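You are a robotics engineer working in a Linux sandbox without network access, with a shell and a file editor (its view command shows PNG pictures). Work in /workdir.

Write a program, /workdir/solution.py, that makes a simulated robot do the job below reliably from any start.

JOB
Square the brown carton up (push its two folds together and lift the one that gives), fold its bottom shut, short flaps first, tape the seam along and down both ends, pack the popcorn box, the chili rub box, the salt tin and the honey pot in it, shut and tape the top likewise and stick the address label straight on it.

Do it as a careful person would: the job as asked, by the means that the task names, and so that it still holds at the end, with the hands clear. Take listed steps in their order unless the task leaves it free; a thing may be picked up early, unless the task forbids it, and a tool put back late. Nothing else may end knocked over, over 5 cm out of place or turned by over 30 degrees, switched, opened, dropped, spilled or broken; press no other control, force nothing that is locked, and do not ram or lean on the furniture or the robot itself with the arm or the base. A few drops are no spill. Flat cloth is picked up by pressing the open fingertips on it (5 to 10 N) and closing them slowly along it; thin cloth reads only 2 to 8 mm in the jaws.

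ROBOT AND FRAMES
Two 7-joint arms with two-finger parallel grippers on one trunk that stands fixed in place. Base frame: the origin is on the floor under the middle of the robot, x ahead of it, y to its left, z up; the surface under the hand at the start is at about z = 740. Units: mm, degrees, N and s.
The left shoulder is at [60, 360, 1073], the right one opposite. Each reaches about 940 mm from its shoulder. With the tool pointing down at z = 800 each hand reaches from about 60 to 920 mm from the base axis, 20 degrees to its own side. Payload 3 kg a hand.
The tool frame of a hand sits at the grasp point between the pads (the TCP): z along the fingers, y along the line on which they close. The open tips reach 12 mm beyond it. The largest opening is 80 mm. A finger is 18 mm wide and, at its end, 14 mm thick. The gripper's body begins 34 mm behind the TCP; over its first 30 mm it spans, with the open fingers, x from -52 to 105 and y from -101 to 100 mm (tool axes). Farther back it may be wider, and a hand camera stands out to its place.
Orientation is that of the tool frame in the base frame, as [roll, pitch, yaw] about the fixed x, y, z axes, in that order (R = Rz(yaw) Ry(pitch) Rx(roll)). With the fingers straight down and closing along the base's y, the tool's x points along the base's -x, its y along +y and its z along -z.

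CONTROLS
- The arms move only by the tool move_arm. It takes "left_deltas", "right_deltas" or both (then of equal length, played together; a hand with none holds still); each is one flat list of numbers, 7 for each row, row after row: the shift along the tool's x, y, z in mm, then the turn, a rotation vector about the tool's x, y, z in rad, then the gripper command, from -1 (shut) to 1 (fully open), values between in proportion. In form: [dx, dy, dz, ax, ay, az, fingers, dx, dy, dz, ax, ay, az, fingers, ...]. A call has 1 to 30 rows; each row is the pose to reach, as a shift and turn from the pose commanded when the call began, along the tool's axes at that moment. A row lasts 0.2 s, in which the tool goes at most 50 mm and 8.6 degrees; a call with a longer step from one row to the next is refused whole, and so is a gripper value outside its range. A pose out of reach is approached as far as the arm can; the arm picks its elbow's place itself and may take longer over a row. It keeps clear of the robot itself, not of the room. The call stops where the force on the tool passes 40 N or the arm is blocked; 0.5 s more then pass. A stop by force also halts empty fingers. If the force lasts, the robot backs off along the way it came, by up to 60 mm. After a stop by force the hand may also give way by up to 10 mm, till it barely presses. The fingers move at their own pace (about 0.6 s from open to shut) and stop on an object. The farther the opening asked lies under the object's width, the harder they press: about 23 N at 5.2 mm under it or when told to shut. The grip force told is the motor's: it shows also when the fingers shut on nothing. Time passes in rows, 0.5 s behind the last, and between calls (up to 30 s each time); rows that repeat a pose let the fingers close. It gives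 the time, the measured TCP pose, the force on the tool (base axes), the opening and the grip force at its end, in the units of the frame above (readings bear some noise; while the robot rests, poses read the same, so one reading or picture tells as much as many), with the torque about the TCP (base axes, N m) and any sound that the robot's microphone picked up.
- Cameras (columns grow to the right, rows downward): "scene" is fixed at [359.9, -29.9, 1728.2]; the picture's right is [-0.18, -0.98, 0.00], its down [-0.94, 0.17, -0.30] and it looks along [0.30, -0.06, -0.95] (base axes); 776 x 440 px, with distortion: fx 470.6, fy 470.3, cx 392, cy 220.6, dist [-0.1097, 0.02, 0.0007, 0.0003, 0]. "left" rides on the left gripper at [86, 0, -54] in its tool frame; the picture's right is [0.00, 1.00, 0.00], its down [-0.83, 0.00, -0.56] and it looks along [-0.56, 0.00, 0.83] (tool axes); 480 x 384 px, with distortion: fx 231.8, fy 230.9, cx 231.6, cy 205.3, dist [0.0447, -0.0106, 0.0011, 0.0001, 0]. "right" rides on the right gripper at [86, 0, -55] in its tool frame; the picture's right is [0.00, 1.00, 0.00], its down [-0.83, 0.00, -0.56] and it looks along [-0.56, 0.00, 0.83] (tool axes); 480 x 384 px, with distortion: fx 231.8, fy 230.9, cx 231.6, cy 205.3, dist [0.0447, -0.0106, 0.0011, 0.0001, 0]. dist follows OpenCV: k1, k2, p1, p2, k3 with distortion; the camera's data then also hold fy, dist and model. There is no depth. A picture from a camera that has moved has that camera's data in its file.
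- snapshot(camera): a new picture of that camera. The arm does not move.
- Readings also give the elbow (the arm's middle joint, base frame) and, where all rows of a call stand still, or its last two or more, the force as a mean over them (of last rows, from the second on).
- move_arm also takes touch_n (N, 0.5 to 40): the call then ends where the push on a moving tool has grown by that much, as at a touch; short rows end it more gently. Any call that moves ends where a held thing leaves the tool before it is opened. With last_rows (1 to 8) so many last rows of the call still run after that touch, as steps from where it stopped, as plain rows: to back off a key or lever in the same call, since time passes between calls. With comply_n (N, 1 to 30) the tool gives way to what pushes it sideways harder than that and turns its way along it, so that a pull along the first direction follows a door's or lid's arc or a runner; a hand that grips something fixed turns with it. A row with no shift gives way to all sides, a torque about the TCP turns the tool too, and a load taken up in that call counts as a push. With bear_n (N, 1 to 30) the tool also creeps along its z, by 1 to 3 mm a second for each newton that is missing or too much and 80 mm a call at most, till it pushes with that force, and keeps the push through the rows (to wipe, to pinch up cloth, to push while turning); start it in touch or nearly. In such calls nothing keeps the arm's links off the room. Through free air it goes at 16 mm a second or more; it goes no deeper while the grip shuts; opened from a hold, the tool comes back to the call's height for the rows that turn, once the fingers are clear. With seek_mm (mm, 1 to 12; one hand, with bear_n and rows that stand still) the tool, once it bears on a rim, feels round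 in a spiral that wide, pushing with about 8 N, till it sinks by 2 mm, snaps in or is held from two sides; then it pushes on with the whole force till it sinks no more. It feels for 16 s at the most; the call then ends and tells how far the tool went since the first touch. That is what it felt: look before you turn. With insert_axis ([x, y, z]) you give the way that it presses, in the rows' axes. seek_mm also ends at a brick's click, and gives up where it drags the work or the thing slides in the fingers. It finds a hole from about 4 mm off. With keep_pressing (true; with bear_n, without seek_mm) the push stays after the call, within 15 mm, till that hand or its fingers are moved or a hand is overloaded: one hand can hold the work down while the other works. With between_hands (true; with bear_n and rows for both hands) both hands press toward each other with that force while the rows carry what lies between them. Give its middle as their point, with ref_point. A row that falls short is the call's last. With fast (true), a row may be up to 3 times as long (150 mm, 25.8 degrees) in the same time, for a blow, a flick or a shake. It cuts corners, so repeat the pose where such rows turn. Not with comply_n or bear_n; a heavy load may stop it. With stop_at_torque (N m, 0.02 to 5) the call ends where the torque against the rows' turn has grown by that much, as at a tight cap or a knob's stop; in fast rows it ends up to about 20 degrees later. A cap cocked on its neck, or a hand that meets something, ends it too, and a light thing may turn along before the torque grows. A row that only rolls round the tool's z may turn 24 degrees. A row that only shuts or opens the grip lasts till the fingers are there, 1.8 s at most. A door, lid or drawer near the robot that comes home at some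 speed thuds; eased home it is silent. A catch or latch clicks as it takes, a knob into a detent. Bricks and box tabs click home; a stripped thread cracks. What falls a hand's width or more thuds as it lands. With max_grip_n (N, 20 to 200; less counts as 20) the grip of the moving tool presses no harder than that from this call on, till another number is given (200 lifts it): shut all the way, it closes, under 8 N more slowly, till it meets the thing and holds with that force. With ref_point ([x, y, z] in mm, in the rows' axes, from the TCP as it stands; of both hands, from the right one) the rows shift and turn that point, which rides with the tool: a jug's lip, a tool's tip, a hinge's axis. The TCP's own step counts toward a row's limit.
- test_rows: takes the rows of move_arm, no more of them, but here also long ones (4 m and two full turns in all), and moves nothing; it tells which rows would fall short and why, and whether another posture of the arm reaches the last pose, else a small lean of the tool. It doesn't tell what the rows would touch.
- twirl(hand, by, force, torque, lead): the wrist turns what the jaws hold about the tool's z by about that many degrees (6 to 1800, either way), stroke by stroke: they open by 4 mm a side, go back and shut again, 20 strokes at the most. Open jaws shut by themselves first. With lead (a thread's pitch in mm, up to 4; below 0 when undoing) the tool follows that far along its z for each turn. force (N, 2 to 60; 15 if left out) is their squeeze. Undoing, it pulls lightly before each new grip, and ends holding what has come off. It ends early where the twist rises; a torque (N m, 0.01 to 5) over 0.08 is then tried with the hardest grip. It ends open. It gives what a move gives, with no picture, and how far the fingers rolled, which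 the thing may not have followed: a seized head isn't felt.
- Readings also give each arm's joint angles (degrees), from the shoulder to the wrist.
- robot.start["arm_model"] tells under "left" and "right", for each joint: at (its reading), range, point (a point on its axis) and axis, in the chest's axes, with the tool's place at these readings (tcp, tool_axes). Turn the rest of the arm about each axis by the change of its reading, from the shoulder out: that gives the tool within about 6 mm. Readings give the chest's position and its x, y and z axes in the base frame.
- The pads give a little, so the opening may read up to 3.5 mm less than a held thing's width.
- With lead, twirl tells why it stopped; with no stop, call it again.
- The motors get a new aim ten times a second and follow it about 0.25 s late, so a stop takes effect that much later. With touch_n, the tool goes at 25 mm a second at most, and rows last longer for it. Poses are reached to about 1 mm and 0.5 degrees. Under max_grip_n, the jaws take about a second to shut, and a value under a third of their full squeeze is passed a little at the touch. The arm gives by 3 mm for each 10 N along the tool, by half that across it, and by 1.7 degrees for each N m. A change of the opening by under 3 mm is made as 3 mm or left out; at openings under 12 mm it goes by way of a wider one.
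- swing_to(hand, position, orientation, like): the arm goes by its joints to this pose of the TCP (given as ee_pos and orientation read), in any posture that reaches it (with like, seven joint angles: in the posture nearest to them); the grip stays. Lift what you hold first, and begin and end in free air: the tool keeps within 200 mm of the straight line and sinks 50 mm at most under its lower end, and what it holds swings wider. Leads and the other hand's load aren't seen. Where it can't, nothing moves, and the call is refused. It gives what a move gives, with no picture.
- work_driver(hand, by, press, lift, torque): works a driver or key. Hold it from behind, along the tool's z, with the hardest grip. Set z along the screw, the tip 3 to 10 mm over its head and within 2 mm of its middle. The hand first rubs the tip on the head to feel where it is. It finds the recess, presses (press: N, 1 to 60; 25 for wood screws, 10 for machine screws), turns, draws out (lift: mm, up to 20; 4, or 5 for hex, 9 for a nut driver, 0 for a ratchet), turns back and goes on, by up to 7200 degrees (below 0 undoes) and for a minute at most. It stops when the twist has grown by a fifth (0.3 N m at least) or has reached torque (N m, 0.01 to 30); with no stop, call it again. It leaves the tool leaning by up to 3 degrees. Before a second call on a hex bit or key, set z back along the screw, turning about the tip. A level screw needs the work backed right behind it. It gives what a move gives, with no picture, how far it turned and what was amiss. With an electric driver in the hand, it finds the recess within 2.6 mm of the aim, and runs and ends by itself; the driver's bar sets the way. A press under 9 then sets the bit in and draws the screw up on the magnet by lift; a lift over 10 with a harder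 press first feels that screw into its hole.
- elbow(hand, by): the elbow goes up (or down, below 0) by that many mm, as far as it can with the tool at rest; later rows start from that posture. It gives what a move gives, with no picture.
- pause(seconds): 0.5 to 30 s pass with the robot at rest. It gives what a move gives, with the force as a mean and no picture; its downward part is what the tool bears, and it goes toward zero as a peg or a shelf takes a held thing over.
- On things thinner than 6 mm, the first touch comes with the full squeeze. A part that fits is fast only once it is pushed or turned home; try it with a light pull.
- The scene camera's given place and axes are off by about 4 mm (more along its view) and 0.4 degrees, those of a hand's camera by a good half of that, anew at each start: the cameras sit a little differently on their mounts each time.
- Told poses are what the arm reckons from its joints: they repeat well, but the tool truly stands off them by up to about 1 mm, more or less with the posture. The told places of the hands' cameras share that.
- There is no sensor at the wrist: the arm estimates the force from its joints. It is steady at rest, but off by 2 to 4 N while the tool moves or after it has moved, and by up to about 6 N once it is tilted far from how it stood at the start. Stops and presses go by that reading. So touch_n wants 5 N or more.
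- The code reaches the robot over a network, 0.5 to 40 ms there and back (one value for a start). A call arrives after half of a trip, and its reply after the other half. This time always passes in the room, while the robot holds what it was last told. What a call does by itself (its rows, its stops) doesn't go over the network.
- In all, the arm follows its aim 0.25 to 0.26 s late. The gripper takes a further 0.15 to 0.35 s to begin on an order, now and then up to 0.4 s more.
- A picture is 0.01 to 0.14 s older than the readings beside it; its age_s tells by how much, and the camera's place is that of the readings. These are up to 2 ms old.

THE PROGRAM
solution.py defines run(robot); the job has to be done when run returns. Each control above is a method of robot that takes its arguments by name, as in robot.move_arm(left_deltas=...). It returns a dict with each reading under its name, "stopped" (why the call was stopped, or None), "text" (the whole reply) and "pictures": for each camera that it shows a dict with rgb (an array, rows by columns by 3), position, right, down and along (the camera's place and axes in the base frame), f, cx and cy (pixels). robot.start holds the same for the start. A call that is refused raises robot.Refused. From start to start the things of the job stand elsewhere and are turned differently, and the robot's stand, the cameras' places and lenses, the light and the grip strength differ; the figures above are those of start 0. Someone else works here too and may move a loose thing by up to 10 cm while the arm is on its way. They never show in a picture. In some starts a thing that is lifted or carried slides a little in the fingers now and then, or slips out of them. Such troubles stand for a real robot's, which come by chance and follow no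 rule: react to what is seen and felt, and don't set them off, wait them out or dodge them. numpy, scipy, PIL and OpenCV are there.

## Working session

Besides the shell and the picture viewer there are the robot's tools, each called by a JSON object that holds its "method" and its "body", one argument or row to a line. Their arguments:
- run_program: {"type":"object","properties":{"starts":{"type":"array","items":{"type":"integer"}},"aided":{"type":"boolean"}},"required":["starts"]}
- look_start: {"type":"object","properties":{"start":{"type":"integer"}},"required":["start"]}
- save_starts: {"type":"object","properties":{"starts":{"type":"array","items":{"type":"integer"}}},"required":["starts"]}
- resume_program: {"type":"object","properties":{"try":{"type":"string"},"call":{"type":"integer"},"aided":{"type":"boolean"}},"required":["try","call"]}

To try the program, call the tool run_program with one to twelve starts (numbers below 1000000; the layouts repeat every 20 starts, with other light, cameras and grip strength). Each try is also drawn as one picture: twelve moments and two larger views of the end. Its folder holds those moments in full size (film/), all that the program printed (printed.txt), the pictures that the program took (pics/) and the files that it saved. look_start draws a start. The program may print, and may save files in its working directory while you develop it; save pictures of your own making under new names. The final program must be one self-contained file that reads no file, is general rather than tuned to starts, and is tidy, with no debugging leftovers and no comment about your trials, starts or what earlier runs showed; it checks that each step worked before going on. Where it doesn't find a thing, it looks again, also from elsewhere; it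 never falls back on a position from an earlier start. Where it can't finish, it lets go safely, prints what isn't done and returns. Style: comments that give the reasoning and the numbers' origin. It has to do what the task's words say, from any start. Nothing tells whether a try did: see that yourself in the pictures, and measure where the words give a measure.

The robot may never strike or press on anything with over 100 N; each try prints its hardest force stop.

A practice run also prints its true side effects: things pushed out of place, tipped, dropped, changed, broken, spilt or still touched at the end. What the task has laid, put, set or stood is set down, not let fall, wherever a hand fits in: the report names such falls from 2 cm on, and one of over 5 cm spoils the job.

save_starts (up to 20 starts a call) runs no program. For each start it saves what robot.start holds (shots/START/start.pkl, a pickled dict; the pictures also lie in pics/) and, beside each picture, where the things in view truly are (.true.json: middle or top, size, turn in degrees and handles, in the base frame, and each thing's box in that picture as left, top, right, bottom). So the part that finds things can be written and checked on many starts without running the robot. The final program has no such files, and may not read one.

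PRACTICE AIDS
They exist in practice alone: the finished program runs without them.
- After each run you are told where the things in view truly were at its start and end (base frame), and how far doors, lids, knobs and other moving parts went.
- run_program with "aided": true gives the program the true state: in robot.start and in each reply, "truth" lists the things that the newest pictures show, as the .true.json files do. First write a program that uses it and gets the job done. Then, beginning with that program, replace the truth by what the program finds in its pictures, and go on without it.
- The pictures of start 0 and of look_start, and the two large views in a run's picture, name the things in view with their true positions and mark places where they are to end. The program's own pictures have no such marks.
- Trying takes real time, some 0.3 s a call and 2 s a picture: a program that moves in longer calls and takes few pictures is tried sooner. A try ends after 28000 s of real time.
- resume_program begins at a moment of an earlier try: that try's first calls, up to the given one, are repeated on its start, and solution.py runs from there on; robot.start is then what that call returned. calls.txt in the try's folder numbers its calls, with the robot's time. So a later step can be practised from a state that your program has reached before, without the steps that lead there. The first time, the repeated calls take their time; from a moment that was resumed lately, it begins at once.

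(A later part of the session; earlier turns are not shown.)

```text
truly, parts that move: brown carton back wall turns from 90 (shut) to 0 (open) degrees: 178 at the start, 45 to 178 on the way, 91.3 at the end; brown carton back bottom flap turns from 90 (shut) to 0 (open) degrees: 0 at the start, -0.1 to 90.4 on the way, 90 at the end; brown carton right wall turns from 90 (shut) to 0 (open) degrees: 2 at the start, 2 to 135 on the way, 88.7 at the end; brown carton right bottom flap turns from 90 (shut) to 0 (open) degrees: -0 at the start, -0.8 to 150.7 on the way, 89.7 at the end; brown carton front bottom flap turns from 90 (shut) to 0 (open) degrees: 0 at the start, 0 to 90.4 on the way, 90 at the end; brown carton left wall turns from 90 (shut) to 0 (open) degrees: 2 at the start, 2 to 135 on the way, 88.7 at the end; brown carton left bottom flap turns from 90 (shut) to 0 (open) degrees: 0 at the start, 0 to 149.1 on the way, 89.7 at the end; brown carton back top flap turns from 90 (shut) to 0 (open) degrees: 0 at the start, -120.9 to 90.4 on the way, 90.2 at the end
The carton is packed, taped and labelled.

start 103: the program ran to its end; ended at 790 s after 410 calls; force stops 0; side effects: none; picture: runs/085_start103/film.png
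truly, at the start (base frame, mm): brown carton middle [612.0, -211.0, 742.0], turned -81.0 degrees; popcorn box middle [699.0, 34.0, 771.0], turned -89.0 degrees; brown carton inside top [565.0, -219.0, 818.0], turned -81.0 degrees; chili rub box middle [698.0, 140.0, 768.0], turned -89.0 degrees; salt tin middle [795.0, 39.0, 772.0], turned -89.0 degrees; honey pot middle [794.0, 139.0, 775.0], turned -89.0 degrees; address label middle [520.0, 43.0, 815.0], turned -74.0 degrees; brown carton back wall middle [636.0, -359.0, 751.0], turned to 178.0 degrees (shut 90.0, open 0.0); brown carton back bottom flap middle [546.0, -374.0, 751.0], turned to 0.0 degrees (shut 90.0, open 0.0); brown carton right wall middle [642.0, -394.0, 744.0], turned to 2.0 degrees (shut 90.0, open 0.0); brown carton right bottom flap middle [556.0, -408.0, 744.0], turned to -0.0 degrees (shut 90.0, open 0.0); brown carton back top flap middle [726.0, -344.0, 751.0], turned to 0.0 degrees (shut 90.0, open 0.0); brown carton front bottom flap middle [521.0, -226.0, 742.0], turned to 0.0 degrees (shut 90.0, open 0.0); brown carton left wall middle [606.0, -176.0, 748.0], turned to 2.0 degrees (shut 90.0, open 0.0); brown carton left bottom flap middle [520.0, -191.0, 748.0], turned to 0.0 degrees (shut 90.0, open 0.0); brown carton front top flap middle [702.0, -196.0, 742.0], turned to 0.0 degrees (shut 90.0, open 0.0)
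truly, at the end (base frame, mm): brown carton middle [589.0, -141.0, 795.0], turned 11.0 degrees; address label middle [598.0, -182.0, 850.0], turned -79.0 degrees; brown carton front top flap middle [596.0, -178.0, 848.0], turned to 90.5 degrees (shut 90.0, open 0.0); brown carton back top flap middle [611.0, -254.0, 848.0], turned to 90.3 degrees (shut 90.0, open 0.0); brown carton right top flap middle [676.0, -202.0, 842.0], turned to 92.7 degrees (shut 90.0, open 0.0); brown carton left top flap middle [531.0, -230.0, 842.0], turned to 93.0 degrees (shut 90.0, open 0.0); brown carton back wall middle [618.0, -292.0, 795.0], turned to 90.1 degrees (shut 90.0, open 0.0); brown carton right wall middle [713.0, -195.0, 795.0], turned to 89.9 degrees (shut 90.0, open 0.0); brown carton left wall middle [493.0, -237.0, 795.0], turned to 89.9 degrees (shut 90.0, open 0.0); label feeder middle [545.0, 50.0, 777.0], turned -74.0 degrees; red tape gun middle [662.0, -574.0, 769.0], turned -20.0 degrees
truly, parts that move: brown carton back wall turns from 90 (shut) to 0 (open) degrees: 178 at the start, 45 to 178 on the way, 90.1 at the end; brown carton back bottom flap turns from 90 (shut) to 0 (open) degrees: 0 at the start, -0.1 to 90.5 on the way, 90 at the end; brown carton right wall turns from 90 (shut) to 0 (open) degrees: 2 at the start, 2 to 135 on the way, 89.9 at the end; brown carton right bottom flap turns from 90 (shut) to 0 (open) degrees: -0 at the start, -0.8 to 153.7 on the way, 89.7 at the end; brown carton back top flap turns from 90 (shut) to 0 (open) degrees: 0 at the start, -121.6 to 90.5 on the way, 90.3 at the end; brown carton front bottom flap turns from 90 (shut) to 0 (open) degrees: 0 at the start, 0 to 90.5 on the way, 90 at the end; brown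 carton left wall turns from 90 (shut) to 0 (open) degrees: 2 at the start, 2 to 135 on the way, 89.9 at the end; brown carton left bottom flap turns from 90 (shut) to 0 (open) degrees: 0 at the start, 0 to 148.1 on the way, 89.7 at the end
Trouble as I pack the popcorn box: the popcorn box is no longer under the hand
The carton is packed, taped and labelled.

start 104: the program ran to its end; ended at 783 s after 396 calls; force stops 0; side effects: none; picture: runs/085_start104/film.png
truly, at the start (base frame, mm): brown carton middle [614.0, -172.0, 742.0], turned -104.0 degrees; popcorn box middle [706.0, 43.0, 771.0], turned -97.0 degrees; brown carton inside top [568.0, -160.0, 818.0], turned -104.0 degrees; chili rub box middle [718.0, 148.0, 768.0], turned -97.0 degrees; salt tin middle [801.0, 34.0, 772.0], turned -97.0 degrees; honey pot middle [813.0, 134.0, 775.0], turned -97.0 degrees; address label middle [523.0, 71.0, 815.0], turned -88.0 degrees; brown carton back bottom flap middle [488.0, -294.0, 751.0], turned to 0.0 degrees (shut 90.0, open 0.0); brown carton right bottom flap middle [483.0, -329.0, 744.0], turned to -0.0 degrees (shut 90.0, open 0.0); brown carton front bottom flap middle [525.0, -149.0, 742.0], turned to 0.0 degrees (shut 90.0, open 0.0); brown carton back wall middle [576.0, -317.0, 751.0], turned to 178.0 degrees (shut 90.0, open 0.0); label feeder middle [548.0, 71.0, 777.0], turned -88.0 degrees; brown carton left bottom flap middle [538.0, -116.0, 748.0], turned to 0.0 degrees (shut 90.0, open 0.0); brown carton right wall middle [568.0, -351.0, 744.0], turned to 2.0 degrees (shut 90.0, open 0.0); brown carton left wall middle [622.0, -138.0, 748.0], turned to 2.0 degrees (shut 90.0, open 0.0); brown carton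 back top flap middle [665.0, -340.0, 751.0], turned to 0.0 degrees (shut 90.0, open 0.0)
truly, at the end (base frame, mm): brown carton middle [583.0, -139.0, 795.0], turned 12.0 degrees; address label middle [590.0, -180.0, 850.0], turned -79.0 degrees; brown carton front top flap middle [590.0, -176.0, 848.0], turned to 90.3 degrees (shut 90.0, open 0.0); brown carton back top flap middle [607.0, -252.0, 848.0], turned to 90.2 degrees (shut 90.0, open 0.0); brown carton right top flap middle [671.0, -199.0, 844.0], turned to 90.6 degrees (shut 90.0, open 0.0); brown carton left top flap middle [527.0, -228.0, 843.0], turned to 91.1 degrees (shut 90.0, open 0.0); brown carton back wall middle [615.0, -289.0, 795.0], turned to 90.7 degrees (shut 90.0, open 0.0); brown carton right wall middle [708.0, -191.0, 795.0], turned to 89.3 degrees (shut 90.0, open 0.0); brown carton left wall middle [489.0, -237.0, 795.0], turned to 89.3 degrees (shut 90.0, open 0.0); label feeder middle [548.0, 71.0, 777.0], turned -88.0 degrees; red tape gun middle [667.0, -538.0, 769.0], turned -16.0 degrees
truly, parts that move: brown carton back bottom flap turns from 90 (shut) to 0 (open) degrees: 0 at the start, -0.3 to 90.4 on the way, 90 at the end; brown carton right bottom flap turns from 90 (shut) to 0 (open) degrees: -0 at the start, -0.6 to 156.8 on the way, 89.7 at the end; brown carton front bottom flap turns from 90 (shut) to 0 (open) degrees: 0 at the start, 0 to 90.4 on the way, 90 at the end; brown carton back wall turns from 90 (shut) to 0 (open) degrees: 178 at the start, 45 to 178 on the way, 90.7 at the end; brown carton left bottom flap turns from 90 (shut) to 0 (open) degrees: 0 at the start, 0 to 143.5 on the way, 89.7 at the end; brown carton right wall turns from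 90 (shut) to 0 (open) degrees: 2 at the start, 2 to 135 on the way, 89.3 at the end; brown carton left wall turns from 90 (shut) to 0 (open) degrees: 2 at the start, 2 to 135 on the way, 89.3 at the end; brown carton back top flap turns from 90 (shut) to 0 (open) degrees: 0 at the start, -122.1 to 90.4 on the way, 90.2 at the end
The carton is packed, taped and labelled.

start 106: the program ran to its end; ended at 762 s after 389 calls; force stops 0; side effects: none; picture: runs/085_start106/film.png
truly, at the start (base frame, mm): brown carton middle [645.0, -200.0, 742.0], turned -74.0 degrees; popcorn box middle [686.0, 33.0, 771.0], turned -101.0 degrees; brown carton inside top [600.0, -213.0, 818.0], turned -74.0 degrees; chili rub box middle [706.0, 137.0, 768.0], turned -101.0 degrees; salt tin middle [781.0, 18.0, 772.0], turned -101.0 degrees; honey pot middle [800.0, 116.0, 775.0], turned -101.0 degrees; address label middle [513.0, 78.0, 815.0], turned -90.0 degrees; label feeder middle [539.0, 78.0, 777.0], turned -90.0 degrees; brown carton front bottom flap middle [557.0, -225.0, 742.0], turned to 0.0 degrees (shut 90.0, open 0.0); brown carton left bottom flap middle [551.0, -190.0, 748.0], turned to 0.0 degrees (shut 90.0, open 0.0); brown carton back bottom flap middle [598.0, -369.0, 751.0], turned to 0.0 degrees (shut 90.0, open 0.0); gift board middle [743.0, 76.0, 746.0], turned -101.0 degrees; brown carton right bottom flap middle [612.0, -402.0, 744.0], turned to -0.0 degrees (shut 90.0, open 0.0); brown carton left wall middle [636.0, -166.0, 748.0], turned to 2.0 degrees (shut 90.0, open 0.0); brown carton back wall middle [686.0, -344.0, 751.0], turned to 178.0 degrees (shut 90.0, open 0.0); brown carton right wall middle [696.0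, -378.0, 744.0], turned to 2.0 degrees (shut 90.0, open 0.0)
truly, at the end (base frame, mm): brown carton middle [588.0, -140.0, 795.0], turned 11.0 degrees; address label middle [598.0, -182.0, 850.0], turned -81.0 degrees; brown carton front top flap middle [595.0, -178.0, 848.0], turned to 90.4 degrees (shut 90.0, open 0.0); brown carton back top flap middle [610.0, -254.0, 848.0], turned to 90.2 degrees (shut 90.0, open 0.0); brown carton right top flap middle [675.0, -202.0, 843.0], turned to 91.0 degrees (shut 90.0, open 0.0); brown carton left top flap middle [530.0, -230.0, 843.0], turned to 91.5 degrees (shut 90.0, open 0.0); brown carton back wall middle [618.0, -291.0, 795.0], turned to 90.4 degrees (shut 90.0, open 0.0); brown carton right wall middle [712.0, -195.0, 795.0], turned to 89.6 degrees (shut 90.0, open 0.0); brown carton left wall middle [493.0, -237.0, 795.0], turned to 89.6 degrees (shut 90.0, open 0.0); label feeder middle [539.0, 78.0, 777.0], turned -90.0 degrees
truly, parts that move: brown carton front bottom flap turns from 90 (shut) to 0 (open) degrees: 0 at the start, 0 to 90.4 on the way, 90 at the end; brown carton left bottom flap turns from 90 (shut) to 0 (open) degrees: 0 at the start, 0 to 142.7 on the way, 89.7 at the end; brown carton back bottom flap turns from 90 (shut) to 0 (open) degrees: 0 at the start, -0.2 to 90.4 on the way, 90 at the end; brown carton right bottom flap turns from 90 (shut) to 0 (open) degrees: -0 at the start, -0.6 to 156.2 on the way, 89.7 at the end; brown carton left wall turns from 90 (shut) to 0 (open) degrees: 2 at the start, 2 to 135 on the way, 89.6 at the end; brown carton back wall turns from 90 (shut) to 0 (open) degrees: 178 at the start, 45 to 178 on the way, 90.4 at the end; brown carton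 right wall turns from 90 (shut) to 0 (open) degrees: 2 at the start, 2 to 135 on the way, 89.6 at the end; brown carton back top flap turns from 90 (shut) to 0 (open) degrees: 0 at the start, -120.8 to 90.4 on the way, 90.2 at the end
The carton is packed, taped and labelled.

start 107: the program ran to its end; ended at 813 s after 413 calls; force stops 0; side effects: none; picture: runs/085_start107/film.png
truly, at the start (base frame, mm): brown carton middle [670.0, -190.0, 742.0], turned -100.0 degrees; popcorn box middle [705.0, 12.0, 771.0], turned -95.0 degrees; brown carton inside top [624.0, -182.0, 818.0], turned -100.0 degrees; chili rub box middle [714.0, 118.0, 768.0], turned -95.0 degrees; salt tin middle [801.0, 6.0, 772.0], turned -95.0 degrees; honey pot middle [810.0, 106.0, 775.0], turned -95.0 degrees; address label middle [537.0, 69.0, 815.0], turned -103.0 degrees; brown carton back bottom flap middle [554.0, -322.0, 751.0], turned to 0.0 degrees (shut 90.0, open 0.0); brown carton front bottom flap middle [580.0, -175.0, 742.0], turned to 0.0 degrees (shut 90.0, open 0.0); brown carton left bottom flap middle [590.0, -141.0, 748.0], turned to 0.0 degrees (shut 90.0, open 0.0); brown carton right bottom flap middle [552.0, -358.0, 744.0], turned to -0.0 degrees (shut 90.0, open 0.0); label feeder middle [562.0, 63.0, 777.0], turned -103.0 degrees; brown carton back wall middle [644.0, -338.0, 751.0], turned to 178.0 degrees (shut 90.0, open 0.0); brown carton left wall middle [676.0, -156.0, 748.0], turned to 2.0 degrees (shut 90.0, open 0.0); brown carton right wall middle [638.0, -373.0, 744.0], turned to 2.0 degrees (shut 90.0, open 0.0); brown carton back top flap middle [734.0, -354.0, 751.0], turned to 0.0 degrees (shut 90.0, open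 0.0)
truly, at the end (base frame, mm): brown carton middle [584.0, -140.0, 795.0], turned 11.0 degrees; address label middle [594.0, -179.0, 850.0], turned -79.0 degrees; brown carton back top flap middle [611.0, -252.0, 848.0], turned to 90.2 degrees (shut 90.0, open 0.0); brown carton front top flap middle [591.0, -177.0, 848.0], turned to 90.3 degrees (shut 90.0, open 0.0); brown carton left top flap middle [528.0, -227.0, 844.0], turned to 90.6 degrees (shut 90.0, open 0.0); brown carton right top flap middle [674.0, -202.0, 842.0], turned to 92.8 degrees (shut 90.0, open 0.0); brown carton back wall middle [618.0, -290.0, 795.0], turned to 92.4 degrees (shut 90.0, open 0.0); brown carton left wall middle [491.0, -236.0, 795.0], turned to 87.6 degrees (shut 90.0, open 0.0); brown carton right wall middle [711.0, -194.0, 795.0], turned to 87.6 degrees (shut 90.0, open 0.0); label feeder middle [562.0, 63.0, 777.0], turned -103.0 degrees; red tape gun middle [664.0, -568.0, 769.0], turned -7.0 degrees
truly, parts that move: brown carton back bottom flap turns from 90 (shut) to 0 (open) degrees: 0 at the start, -0.4 to 90.3 on the way, 90 at the end; brown carton front bottom flap turns from 90 (shut) to 0 (open) degrees: 0 at the start, 0 to 90.4 on the way, 90 at the end; brown carton left bottom flap turns from 90 (shut) to 0 (open) degrees: 0 at the start, 0 to 146.2 on the way, 89.7 at the end; brown carton right bottom flap turns from 90 (shut) to 0 (open) degrees: -0 at the start, -0.5 to 153.4 on the way, 89.7 at the end; brown carton back wall turns from 90 (shut) to 0 (open) degrees: 178 at the start, 45 to 178 on the way, 92.4 at the end; brown carton left wall turns from 90 (shut) to 0 (open) degrees: 2 at the start, 2 to 135 on the way, 87.6 at the end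; brown carton right wall turns from 90 (shut) to 0 (open) degrees: 2 at the start, 2 to 135 on the way, 87.6 at the end; brown carton back top flap turns from 90 (shut) to 0 (open) degrees: 0 at the start, -121.6 to 90.4 on the way, 90.2 at the end
The carton is packed, taped and labelled.

start 109: the program ran to its end; ended at 958 s after 516 calls; force stops 0; side effects: none; picture: runs/085_start109/film.png
truly, at the start (base frame, mm): brown carton middle [604.0, -187.0, 742.0], turned -97.0 degrees; popcorn box middle [711.0, 8.0, 771.0], turned -92.0 degrees; brown carton inside top [557.0, -182.0, 818.0], turned -97.0 degrees; chili rub box middle [716.0, 114.0, 768.0], turned -92.0 degrees; salt tin middle [807.0, 7.0, 772.0], turned -92.0 degrees; honey pot middle [811.0, 107.0, 775.0], turned -92.0 degrees; address label middle [519.0, 20.0, 815.0], turned -70.0 degrees; brown carton back bottom flap middle [496.0, -325.0, 751.0], turned to 0.0 degrees (shut 90.0, open 0.0); brown carton front bottom flap middle [513.0, -177.0, 742.0], turned to 0.0 degrees (shut 90.0, open 0.0); brown carton left bottom flap middle [521.0, -142.0, 748.0], turned to 0.0 degrees (shut 90.0, open 0.0); brown carton back wall middle [587.0, -336.0, 751.0], turned to 178.0 degrees (shut 90.0, open 0.0); brown carton left wall middle [608.0, -152.0, 748.0], turned to 2.0 degrees (shut 90.0, open 0.0); brown carton right bottom flap middle [496.0, -361.0, 744.0], turned to -0.0 degrees (shut 90.0, open 0.0); brown carton right wall middle [582.0, -371.0, 744.0], turned to 2.0 degrees (shut 90.0, open 0.0); label feeder middle [544.0, 29.0, 777.0], turned -70.0 degrees; brown carton back top flap middle [677.0, -347.0, 751.0], turned to 0.0 degrees (shut 90.0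, open 0.0)
truly, at the end (base frame, mm): brown carton middle [587.0, -141.0, 795.0], turned 11.0 degrees; address label middle [599.0, -179.0, 850.0], turned -80.0 degrees; brown carton front top flap middle [594.0, -178.0, 848.0], turned to 90.4 degrees (shut 90.0, open 0.0); brown carton back top flap middle [610.0, -254.0, 848.0], turned to 90.2 degrees (shut 90.0, open 0.0); brown carton right top flap middle [675.0, -202.0, 843.0], turned to 91.4 degrees (shut 90.0, open 0.0); brown carton left top flap middle [530.0, -229.0, 842.0], turned to 92.5 degrees (shut 90.0, open 0.0); brown carton back wall middle [617.0, -291.0, 795.0], turned to 90.8 degrees (shut 90.0, open 0.0); brown carton right wall middle [712.0, -195.0, 795.0], turned to 89.3 degrees (shut 90.0, open 0.0); brown carton left wall middle [492.0, -237.0, 795.0], turned to 89.2 degrees (shut 90.0, open 0.0); label feeder middle [544.0, 29.0, 777.0], turned -70.0 degrees; red tape gun middle [665.0, -547.0, 769.0], turned -6.0 degrees
truly, parts that move: brown carton back bottom flap turns from 90 (shut) to 0 (open) degrees: 0 at the start, -0.2 to 90.4 on the way, 90 at the end; brown carton front bottom flap turns from 90 (shut) to 0 (open) degrees: 0 at the start, 0 to 90.5 on the way, 90 at the end; brown carton left bottom flap turns from 90 (shut) to 0 (open) degrees: 0 at the start, 0 to 149.2 on the way, 89.7 at the end; brown carton back wall turns from 90 (shut) to 0 (open) degrees: 178 at the start, 45 to 178 on the way, 90.8 at the end; brown carton left wall turns from 90 (shut) to 0 (open) degrees: 2 at the start, 2 to 135 on the way, 89.2 at the end; brown carton right bottom flap turns from 90 (shut) to 0 (open) degrees: -0 at the start, -0.2 to 150.8 on the way, 89.7 at the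 end; brown carton right wall turns from 90 (shut) to 0 (open) degrees: 2 at the start, 2 to 135 on the way, 89.3 at the end; brown carton back top flap turns from 90 (shut) to 0 (open) degrees: 0 at the start, -121.9 to 90.4 on the way, 90.2 at the end
Trouble as I pack the chili rub box: stopped in row 7 (left hand): the held thing left the tool; the commanded pose is now the measured one
Trouble as I pack the chili rub box: stopped in row 4 (left hand): the held thing left the tool; the commanded pose is now the measured one
Trouble as I tape the top: the tape does not stick to the carton's end
The carton is packed, taped and labelled.

start 114: the program ran to its end; ended at 837 s after 436 calls; force stops 0; side effects: none; picture: runs/085_start114/film.png
truly, at the start (base frame, mm): brown carton middle [628.0, -185.0, 742.0], turned -90.0 degrees; popcorn box middle [700.0, 32.0, 771.0], turned -90.0 degrees; brown carton inside top [581.0, -185.0, 818.0], turned -90.0 degrees; chili rub box middle [700.0, 138.0, 768.0], turned -90.0 degrees; salt tin middle [796.0, 35.0, 772.0], turned -90.0 degrees; honey pot middle [796.0, 135.0, 775.0], turned -90.0 degrees; address label middle [537.0, 60.0, 815.0], turned -90.0 degrees; brown carton back bottom flap middle [537.0, -335.0, 751.0], turned to 0.0 degrees (shut 90.0, open 0.0); brown carton front bottom flap middle [537.0, -185.0, 742.0], turned to 0.0 degrees (shut 90.0, open 0.0); brown carton left bottom flap middle [541.0, -150.0, 748.0], turned to 0.0 degrees (shut 90.0, open 0.0); brown carton back wall middle [628.0, -335.0, 751.0], turned to 178.0 degrees (shut 90.0, open 0.0); label feeder middle [563.0, 60.0, 777.0], turned -90.0 degrees; brown carton left wall middle [628.0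, -150.0, 748.0], turned to 2.0 degrees (shut 90.0, open 0.0); brown carton left top flap middle [716.0, -150.0, 748.0], turned to 0.0 degrees (shut 90.0, open 0.0); brown carton back top flap middle [720.0, -335.0, 751.0], turned to 0.0 degrees (shut 90.0, open 0.0); brown carton front top flap middle [720.0, -185.0, 742.0], turned to 0.0 degrees (shut 90.0, open 0.0)
truly, at the end (base frame, mm): brown carton middle [590.0, -141.0, 795.0], turned 11.0 degrees; address label middle [598.0, -182.0, 850.0], turned -79.0 degrees; brown carton front top flap middle [597.0, -178.0, 848.0], turned to 90.4 degrees (shut 90.0, open 0.0); brown carton back top flap middle [612.0, -254.0, 848.0], turned to 90.3 degrees (shut 90.0, open 0.0); brown carton right top flap middle [677.0, -203.0, 843.0], turned to 91.6 degrees (shut 90.0, open 0.0); brown carton left top flap middle [532.0, -230.0, 843.0], turned to 92.1 degrees (shut 90.0, open 0.0); brown carton back wall middle [619.0, -292.0, 795.0], turned to 90.5 degrees (shut 90.0, open 0.0); brown carton right wall middle [714.0, -196.0, 795.0], turned to 89.5 degrees (shut 90.0, open 0.0); brown carton left wall middle [494.0, -237.0, 795.0], turned to 89.5 degrees (shut 90.0, open 0.0); label feeder middle [563.0, 60.0, 777.0], turned -90.0 degrees; red tape gun middle [667.0, -562.0, 769.0], turned -1.0 degrees
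truly, parts that move: brown carton back bottom flap turns from 90 (shut) to 0 (open) degrees: 0 at the start, -0.1 to 90.5 on the way, 90 at the end; brown carton front bottom flap turns from 90 (shut) to 0 (open) degrees: 0 at the start, 0 to 90.5 on the way, 90 at the end; brown carton left bottom flap turns from 90 (shut) to 0 (open) degrees: 0 at the start, 0 to 154.1 on the way, 89.7 at the end; brown carton back wall turns from 90 (shut) to 0 (open) degrees: 178 at the start, 45 to 178 on the way, 90.5 at the end; brown carton left wall turns from 90 (shut) to 0 (open) degrees: 2 at the start, 2 to 135 on the way, 89.5 at the end; brown carton left top flap turns from 90 (shut) to 0 (open) degrees: 0 at the start, 0 to 152 on the way, 92.1 at the end; brown carton back top flap turns from 90 (shut) to 0 (open) degrees: 0 at the start, -119.8 to 90.5 on the way, 90.3 at the end; brown carton front top flap turns from 90 (shut) to 0 (open) degrees: 0 at the start, -121.7 to 90.5 on the way, 90.4 at the end
Trouble as I pack the popcorn box: the popcorn box is not between the fingers
Trouble as I pack the chili rub box: stopped in row 5 (left hand): the held thing left the tool; the commanded pose is now the measured one
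The carton is packed, taped and labelled.
```

```bash
cd /workdir; grep -n -E "LET GO|fallen|right_gun|gun |sag|stick_tape" runs/085_start47/log.txt | cut -c1-220 | tail -60
```

```text
2:[2] d1 gun  ((615.2,-578.1),-7.1) ERR (-1.1,-0.3,-1.1) s[1.0]
3:[4] d2 gun  ((615.3,-578),-7.1) ERR (-1,-0.2,-1.1) s[0.96]
5:[13] d3 gun  ((584.7,-713.8),-0.8) ERR (-1.3,0.2,-0.8) s[0.99]
27:[95] d13 gun  ((584.5,-713.7),-0.7) ERR (-1.5,0.3,-0.7) s[1.0]
29:[104] d14 gun  ((585.3,-713.7),-0.7) ERR (-0.7,0.3,-0.7) s[0.96]
31:   [108] stick_tape:1156 STOP row 8 (right hand): the held thing left the tool  
32:LET GO Trouble('stopped in row 8 (right hand): the held thing left the tool; the commanded pose is now the measured one')
35:[128] d16 fallen ((526.5,-586.7,766.2),(-22.1,-0.4,0.7)) TRUE ((525.1,-585.1,769),(-22,0,0)) [0.88, 0.48, 0.44, 0.36]
36:[136] d17 fallen ((526.5,-585.4,767.5),(-22.5,0.4,-0.4)) TRUE ((525.1,-585.1,769),(-22,0,0)) [0.92, 0.55, 0.42, 0.43]
37:[138] d18 gun  ((524.5,-584.6),-22.5) ERR (-0.5,0.5,-0.5) s[0.97]
39:[147] d19 gun  ((584.2,-713.3),-1) ERR (-1.8,0.7,-1) s[1.0]
41:[156] d20 gun  ((585.1,-713.6),-0.8) ERR (-0.9,0.4,-0.8) s[0.96]
43:    . [160] stick_tape:1156 L (-0.7,0.8,22.6) R (-0.9,0.2,-5.9) 78.5 21.8 
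44:   sag 1.75
45:    . [162] stick_tape:1158 L (-0.7,-0.5,21.9) R (-1.5,-1.3,-6.1) 78.5 22.1 
46:    . [163] stick_tape:1161 L (-0.6,0.4,22.1) R (-1.6,-1.3,-5.9) 78.8 22.1 
47:    . [164] stick_tape:1162 L (-0.6,0.6,22.6) R (5.7,0.5,-5.2) 78.8 23.5 rip
48:    . [165] stick_tape:1163 L (-0.5,0.4,22.5) R (3.6,0.2,-8.7) 78.8 23.5 
49:    . [166] stick_tape:1161 L (-0.9,0,22.2) R (-0.8,-1.1,-5.4) 78.8 22.1 
50:    . [167] stick_tape:1162 L (-0.1,1.8,22.6) R (4.7,0.5,-7.6) 78.8 23.5 
51:    . [168] stick_tape:1163 L (-0.5,0.8,22.7) R (3.6,-1.3,-9.5) 78.8 23.5 rip
52:    . [169] stick_tape:1161 L (-0.7,0.9,22.8) R (-2.5,-1.2,-6.9) 78.8 22.1 
53:    . [170] stick_tape:1162 L (-1.1,2.1,21.5) R (3.4,-0.7,-7.5) 78.8 23.5 
54:    . [171] stick_tape:1163 L (-1.5,1.6,22.6) R (2.2,-0.2,-7.6) 78.8 23.7 
55:    . [172] stick_tape:1166 L (-1,1.8,22.4) R (-0.4,0.5,-4.5) 78.8 22.1 
94:LET GO Trouble('the salt tin is not between the fingers')
118:[377] d53 gun  ((591.2,-713.9),-0.7) ERR (-1.8,0.1,-0.7) s[1.0]
120:[385] d54 gun  ((592.2,-713.6),-0.7) ERR (-0.8,0.4,-0.7) s[0.96]
122:   [389] stick_tape:1156 STOP row 17 (right hand): the held thing left the tool  
123:LET GO Trouble('stopped in row 17 (right hand): the held thing left the tool; the commanded pose is now the measured one')
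126:[409] d56 fallen ((577.5,-378.3,790.7),(-138.8,-21.6,-90.9)) TRUE ((578.3,-377.9,791.8),(-139,-21,-90)) [0.41, 0.49, 0.79, 0.29]
127:[417] d57 fallen ((577.6,-378.6,790.6),(-138.8,-21.4,-91.1)) TRUE ((578.3,-377.9,791.8),(-139,-21,-90)) [0.43, 0.46, 0.81, 0.39]
128:    . [418] right_gun:860 L (0.5,0.4,2.1) R (2.1,-0.5,3.7) 80.0 59.8 
129:   [419] right_gun:861 STOP row 5 (right hand): changed by as much as was asked  
130:LET GO Trouble('the fingers have met something at the gun')
133:[439] d59 fallen ((577.6,-378.4,790.8),(-138.8,-21.6,-90.8)) TRUE ((578.3,-377.9,791.8),(-139,-21,-90)) [0.43, 0.45, 0.81, 0.37]
134:[447] d60 fallen ((577.5,-378.8,790.8),(-138.9,-21.4,-90.8)) TRUE ((578.3,-377.9,791.8),(-139,-21,-90)) [0.41, 0.45, 0.82, 0.43]
135:    . [448] right_gun:860 L (0.3,0.5,0.7) R (0.7,-1.7,9.8) 80.0 59.0 
136:   [449] right_gun:861 STOP row 4 (right hand): changed by as much as was asked  
137:LET GO Trouble('the fingers have met something at the gun')
140:[469] d62 fallen ((577.8,-378.4,790.7),(-138.9,-21.8,-90.7)) TRUE ((578.3,-377.9,791.8),(-139,-21,-90)) [0.39, 0.44, 0.79, 0.31]
141:[477] d63 fallen ((577.6,-378.8,791),(-138.9,-21.3,-90.9)) TRUE ((578.3,-377.9,791.8),(-139,-21,-90)) [0.41, 0.46, 0.81, 0.42]
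142:    . [478] right_gun:860 L (-1.1,1.4,0) R (-2.4,-5.6,15.9) 80.0 59.0 
143:   [479] right_gun:861 STOP row 2 (right hand): changed by as much as was asked  
144:LET GO Trouble('the fingers have met something at the gun')
147:[499] d65 fallen ((577.8,-378.4,791.2),(-138.9,-21.6,-90.7)) TRUE ((578.3,-377.9,791.8),(-139,-21,-90)) [0.43, 0.46, 0.8, 0.43]
148:[507] d66 fallen ((577.6,-378.6,790.9),(-138.9,-21.3,-90.9)) TRUE ((578.3,-377.9,791.8),(-139,-21,-90)) [0.38, 0.45, 0.81, 0.41]
149:    . [508] right_gun:860 L (1.1,-0.5,0.2) R (0.4,-0.5,0.5) 80.0 59.8 
150:   [509] right_gun:861 STOP row 6 (right hand): changed by as much as was asked  
151:LET GO Trouble('the fingers have met something at the gun')
```

View /workdir/runs/085_start47/film.png

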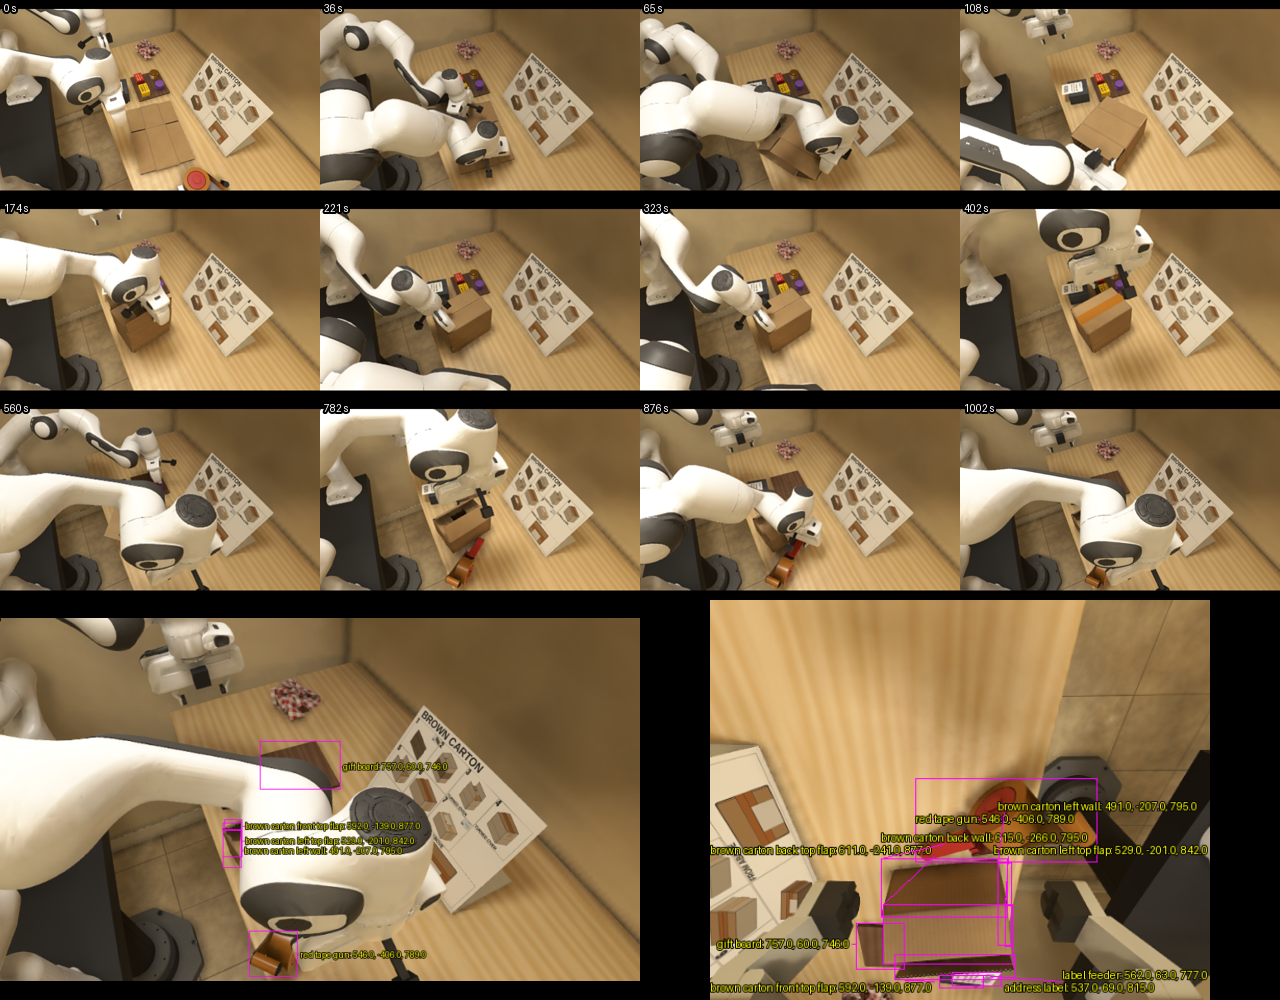

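```bash
cd /workdir && for s in 41 46 109 64; do echo "== $s"; grep -E "LET GO|sag|grip right 2|stick_tape:116[23]|feel (run|cut)_tape|   tape " runs/085_start$s/log.txt | grep -v pack | sed -E 's/L \([^)]*\) //; s/stick_tape://' | cut -c1-130 | awk '/116[23]/{printf "%s%s%s ", $5,$7,$8; next}{print}' | cut -c1-260; done
```

```text
== 41
   grip right 22.1 27.2
   grip right 22.1 26.8
   sag 0.5
(9.4,4.1,-3.6)23.5rip (6.8,3.7,-5)23.5 (7.6,4.5,-2.7)23.5rip (6.2,4.8,-6.3)23.5 (7.1,3.3,-3.6)23.2 (7,2.4,-5.9)23.5    feel run_tape 12 (0.6,6.1,14.1)
   feel run_tape -11 (10.2,13.1,16.4)
   feel cut_tape 122 (7.1,8.1)
   tape left 21 True d15 [19, 19, 18, 19, 17, 18, 17, 16, 15, 14, 13, 12, 11, 10, 9, 9, 11, 10, 12, 12, 15]
   tape left 5 True d16 [17, 17, 16, 14, 14]
   tape right 5 True d17 [16, 14, 15, 14, 12]
   grip right 22.1 26.9
   sag 18.5
(8.6,3.5,-3.6)23.5 (6.7,2.7,-4.4)23.5 (7.7,4.2,-4)23.5 (6.6,4.6,-5.7)23.5 (7.9,4.2,-3.4)23.5 (5.9,3.9,-5)23.5 LET GO Trouble("the tape does not stick to the carton's end")
   grip right 22.1 26.8
   sag -0.25
(8.3,5,-5.1)23.5rip (6.9,3.5,-7)23.5 (7.2,4.3,-4.3)23.2rip (6.1,4.1,-5.4)23.5 (7.1,3.8,-3)23.5 (6,2.7,-4.8)23.5    feel run_tape 15 (3.5,10.3)
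   feel run_tape -11 (12.3,15.9,19.3)
   feel cut_tape 122 (6.6,8.7)
   tape left 21 True d47 [19, 19, 20, 18, 18, 17, 16, 15, 14, 12, 12, 10, 9, 7, 7, 7, 8, 8, 10, 10, 13]
   tape left 5 True d48 [12, 9, 11, 10, 11]
   tape right 5 True d49 [8, 7, 6, 5, 5]
== 46
   grip right 22.0 41.6
   grip right 22.0 43.2
   sag -1.0
(1.5,4.2,-3.4)23.1 (1.2,2.3,-5.1)23.1 (2.3,3.9,-1.7)23.1 (2.7,2.8,-2.6)23.4 (3.7,2.9,-2.4)23.4 (2.2,3,-4.1)23.4 LET GO Trouble("the tape does not stick to the carton's end")
   grip right 22.0 43.3
   grip right 22.0 42.9
   sag -1.25
(4.3,3.7,-2)23.1rip (4.9,3.2,-3.7)23.1 (6.2,3.7,-2.4)23.1 (5,4.9,-3.4)23.1rip (5.7,3.3,-1.5)23.1 (4.3,2.9,-3.5)23.1    feel run_tape 15 (2.8,8.8)
   feel run_tape -11 (8.3,12.3,16.4)
   feel cut_tape 122 (7.7,9.4)
   tape left 21 True d20 [19, 19, 20, 19, 18, 18, 17, 17, 15, 14, 13, 12, 9, 10, 9, 9, 10, 11, 12, 11, 14]
   tape left 5 True d21 [15, 17, 14, 15, 14]
   tape right 5 True d22 [18, 17, 14, 13, 13]
LET GO Trouble('stopped in row 4 (left hand): the held thing left the tool; the commanded pose is now the measured one')
LET GO Trouble('stopped in row 6 (left hand): the held thing left the tool; the commanded pose is now the measured one')
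LET GO Trouble('stopped in row 8 (left hand): the held thing left the tool; the commanded pose is now the measured one')
LET GO Trouble('the fingers have met something at the chili rub box')
LET GO Trouble('stopped in row 4 (left hand): the held thing left the tool; the commanded pose is now the measured one')
   grip right 22.0 43.0
   sag 0.0
(5.3,4.4,-0.6)23.1rip (4.7,3.6,-3.3)23.1snap, (6.4,4.2,-0.5)22.8 (6.5,3.4,-0.7)23.1rip (5.7,4.1,-1.9)23.1 (4.4,4.1,-2.5)23.1    feel run_tape 15 (2.4,10.2)
   feel run_tape -11 (10.2,15.4,19.2)
   feel cut_tape 120 (6.3,7.5,7.6,9.8)
   tape left 21 True d68 [21, 20, 19, 18, 18, 18, 17, 17, 14, 13, 12, 9, 9, 7, 8, 7, 7, 7, 10, 11, 13]
   tape left 5 True d69 [14, 13, 12, 9, 10]
   tape right 5 True d70 [7, 6, 8, 7, 6]
== 109
   grip right 22.0 26.7
   grip right 22.0 27.0
   sag 1.0
(3.9,-0.6,0)23.5rip (3.4,-0.7,-2.4)23.5 (3.8,1,1.2)23.5rip (4.7,-0.1,0.4)23.5 (4.2,0.9,-2.4)23.5 (2.5,-0.4,-2.8)23.5    feel run_tape 12 (0.3,6.5,10.9)
   feel run_tape -11 (8.7,13.5,16.6)
   feel cut_tape 121 (5.8,6.2,8.6)
   tape left 21 True d15 [20, 19, 19, 19, 18, 19, 18, 17, 15, 14, 11, 11, 10, 8, 9, 9, 9, 10, 12, 14, 13]
   tape left 5 True d16 [17, 15, 13, 13, 14]
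   tape right 5 True d17 [18, 16, 16, 15, 14]
LET GO Trouble('stopped in row 7 (left hand): the held thing left the tool; the commanded pose is now the measured one')
LET GO Trouble('stopped in row 4 (left hand): the held thing left the tool; the commanded pose is now the measured one')
   grip right 22.0 27.0
   sag 18.75
(0.3,0.3,2)23.5 (1.2,-2.3,-1.1)23.5 (1.5,-0.2,1.3)23.2 (1.9,-0.9,-1.8)23.2 (1.9,1.1,-0.5)23.2 (1.9,1.1,-3.2)23.2 LET GO Trouble("the tape does not stick to the carton's end")
   grip right 22.0 27.6
   grip right 22.0 27.2
   sag 1.0
(4.2,1,-0.2)23.5rip, (2.2,2.2,-0.2)23.5snap, (2.6,2.1,-0.1)23.5 (2.3,1.7,-0.2)23.5rip (4.6,-2.2,-1.3)23.5 (3,-2.3,-1.4)23.5    feel run_tape 15 (2.1,8.7)
   feel run_tape -9 (10.9,16.1)
   feel cut_tape 120 (4.4,6.2,5.6,8.3)
   tape left 21 True d59 [21, 19, 19, 19, 19, 18, 18, 17, 15, 12, 10, 10, 8, 7, 6, 5, 6, 8, 9, 10, 14]
   tape left 5 True d60 [13, 13, 12, 10, 11]
   tape right 5 True d61 [8, 8, 7, 6, 7]
== 64
   grip right 22.2 20.9
   grip right 22.1 20.6
   sag 0.75
(1,0.3,-1.1)23.7rip (0.9,-0.8,-2.3)23.7 (0.4,-0.3,-0.6)23.7rip (1.1,0.7,-2.3)23.7 (2.8,-1,-2.3)23.5rip (-0.4,-0.6,-2.7)23.7    feel run_tape 12 (0.3,6.8,13.5)
   feel run_tape -11 (9.1,14.2,17.4)
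   feel cut_tape None (5.4,6.1,4.8,5,5.6,4.8,6.4,6.3,6.4,4.5,5.8,5.5,6.1,5.8,5.1)
LET GO Trouble("the roller does not meet the carton's near end")
   grip right 22.1 21.0
   sag 0.75
(2.5,0.8,-2.6)23.5rip (2.8,-1.6,-2.6)23.5 (1.9,0,-2.3)23.7 (1.1,-1.2,-3.8)23.7 (1.9,-0.5,-0.1)23.7rip (1.8,0,-1.5)23.7    feel run_tape 15 (1.9,8.9)
   feel run_tape -13 (7.9,12.9,15.7,19.1)
   feel cut_tape 122 (6.7,9.6)
   tape left 21 True d18 [20, 20, 19, 19, 19, 17, 17, 17, 15, 13, 12, 11, 10, 9, 9, 8, 10, 11, 12, 13, 14]
   tape left 5 True d19 [17, 16, 14, 14, 15]
   tape right 5 True d20 [15, 16, 14, 12, 11]
   grip right 22.1 21.0
   sag 1.0
(1.6,-0.2,-0.5)23.7rip (0.2,-0.1,-3.6)23.7 (0.7,-1.5,-0.1)23.7rip (0.8,-1.4,-1.9)23.7 (-0.1,-0.6,-1.5)23.7rip (-0.6,-0.9,-2.9)23.7    feel run_tape 12 (0,6.7,12.9)
   feel run_tape -11 (8.7,14.1,17.9)
   feel cut_tape None (6.7,7.1,6.5,7.6,5,6.3,5,6.3,5.7,6,6.4,7.8,6.3,7.5,6.1)
LET GO Trouble("the roller does not meet the carton's near end")
   grip right 22.1 21.2
   sag 3.5
(1.8,0.8,-2.6)23.5rip (0.3,-0.2,-2.2)23.7 (1,1.2,-1.2)23.5 (3.3,-0.7,-1)23.7 (2.3,-0.3,-1)23.5rip (0.4,-0.9,-2.3)23.7    feel run_tape 15 (0.4,8)
   feel run_tape -11 (9.4,14.8,18.3)
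   feel cut_tape 122 (7.4,8.7)
   tape left 21 True d50 [21, 20, 19, 19, 19, 18, 16, 16, 14, 11, 10, 8, 7, 7, 7, 6, 7, 9, 10, 12, 14]
   tape left 5 True d51 [13, 14, 12, 12, 11]
   tape right 5 True d52 [8, 7, 7, 6, 6]
```

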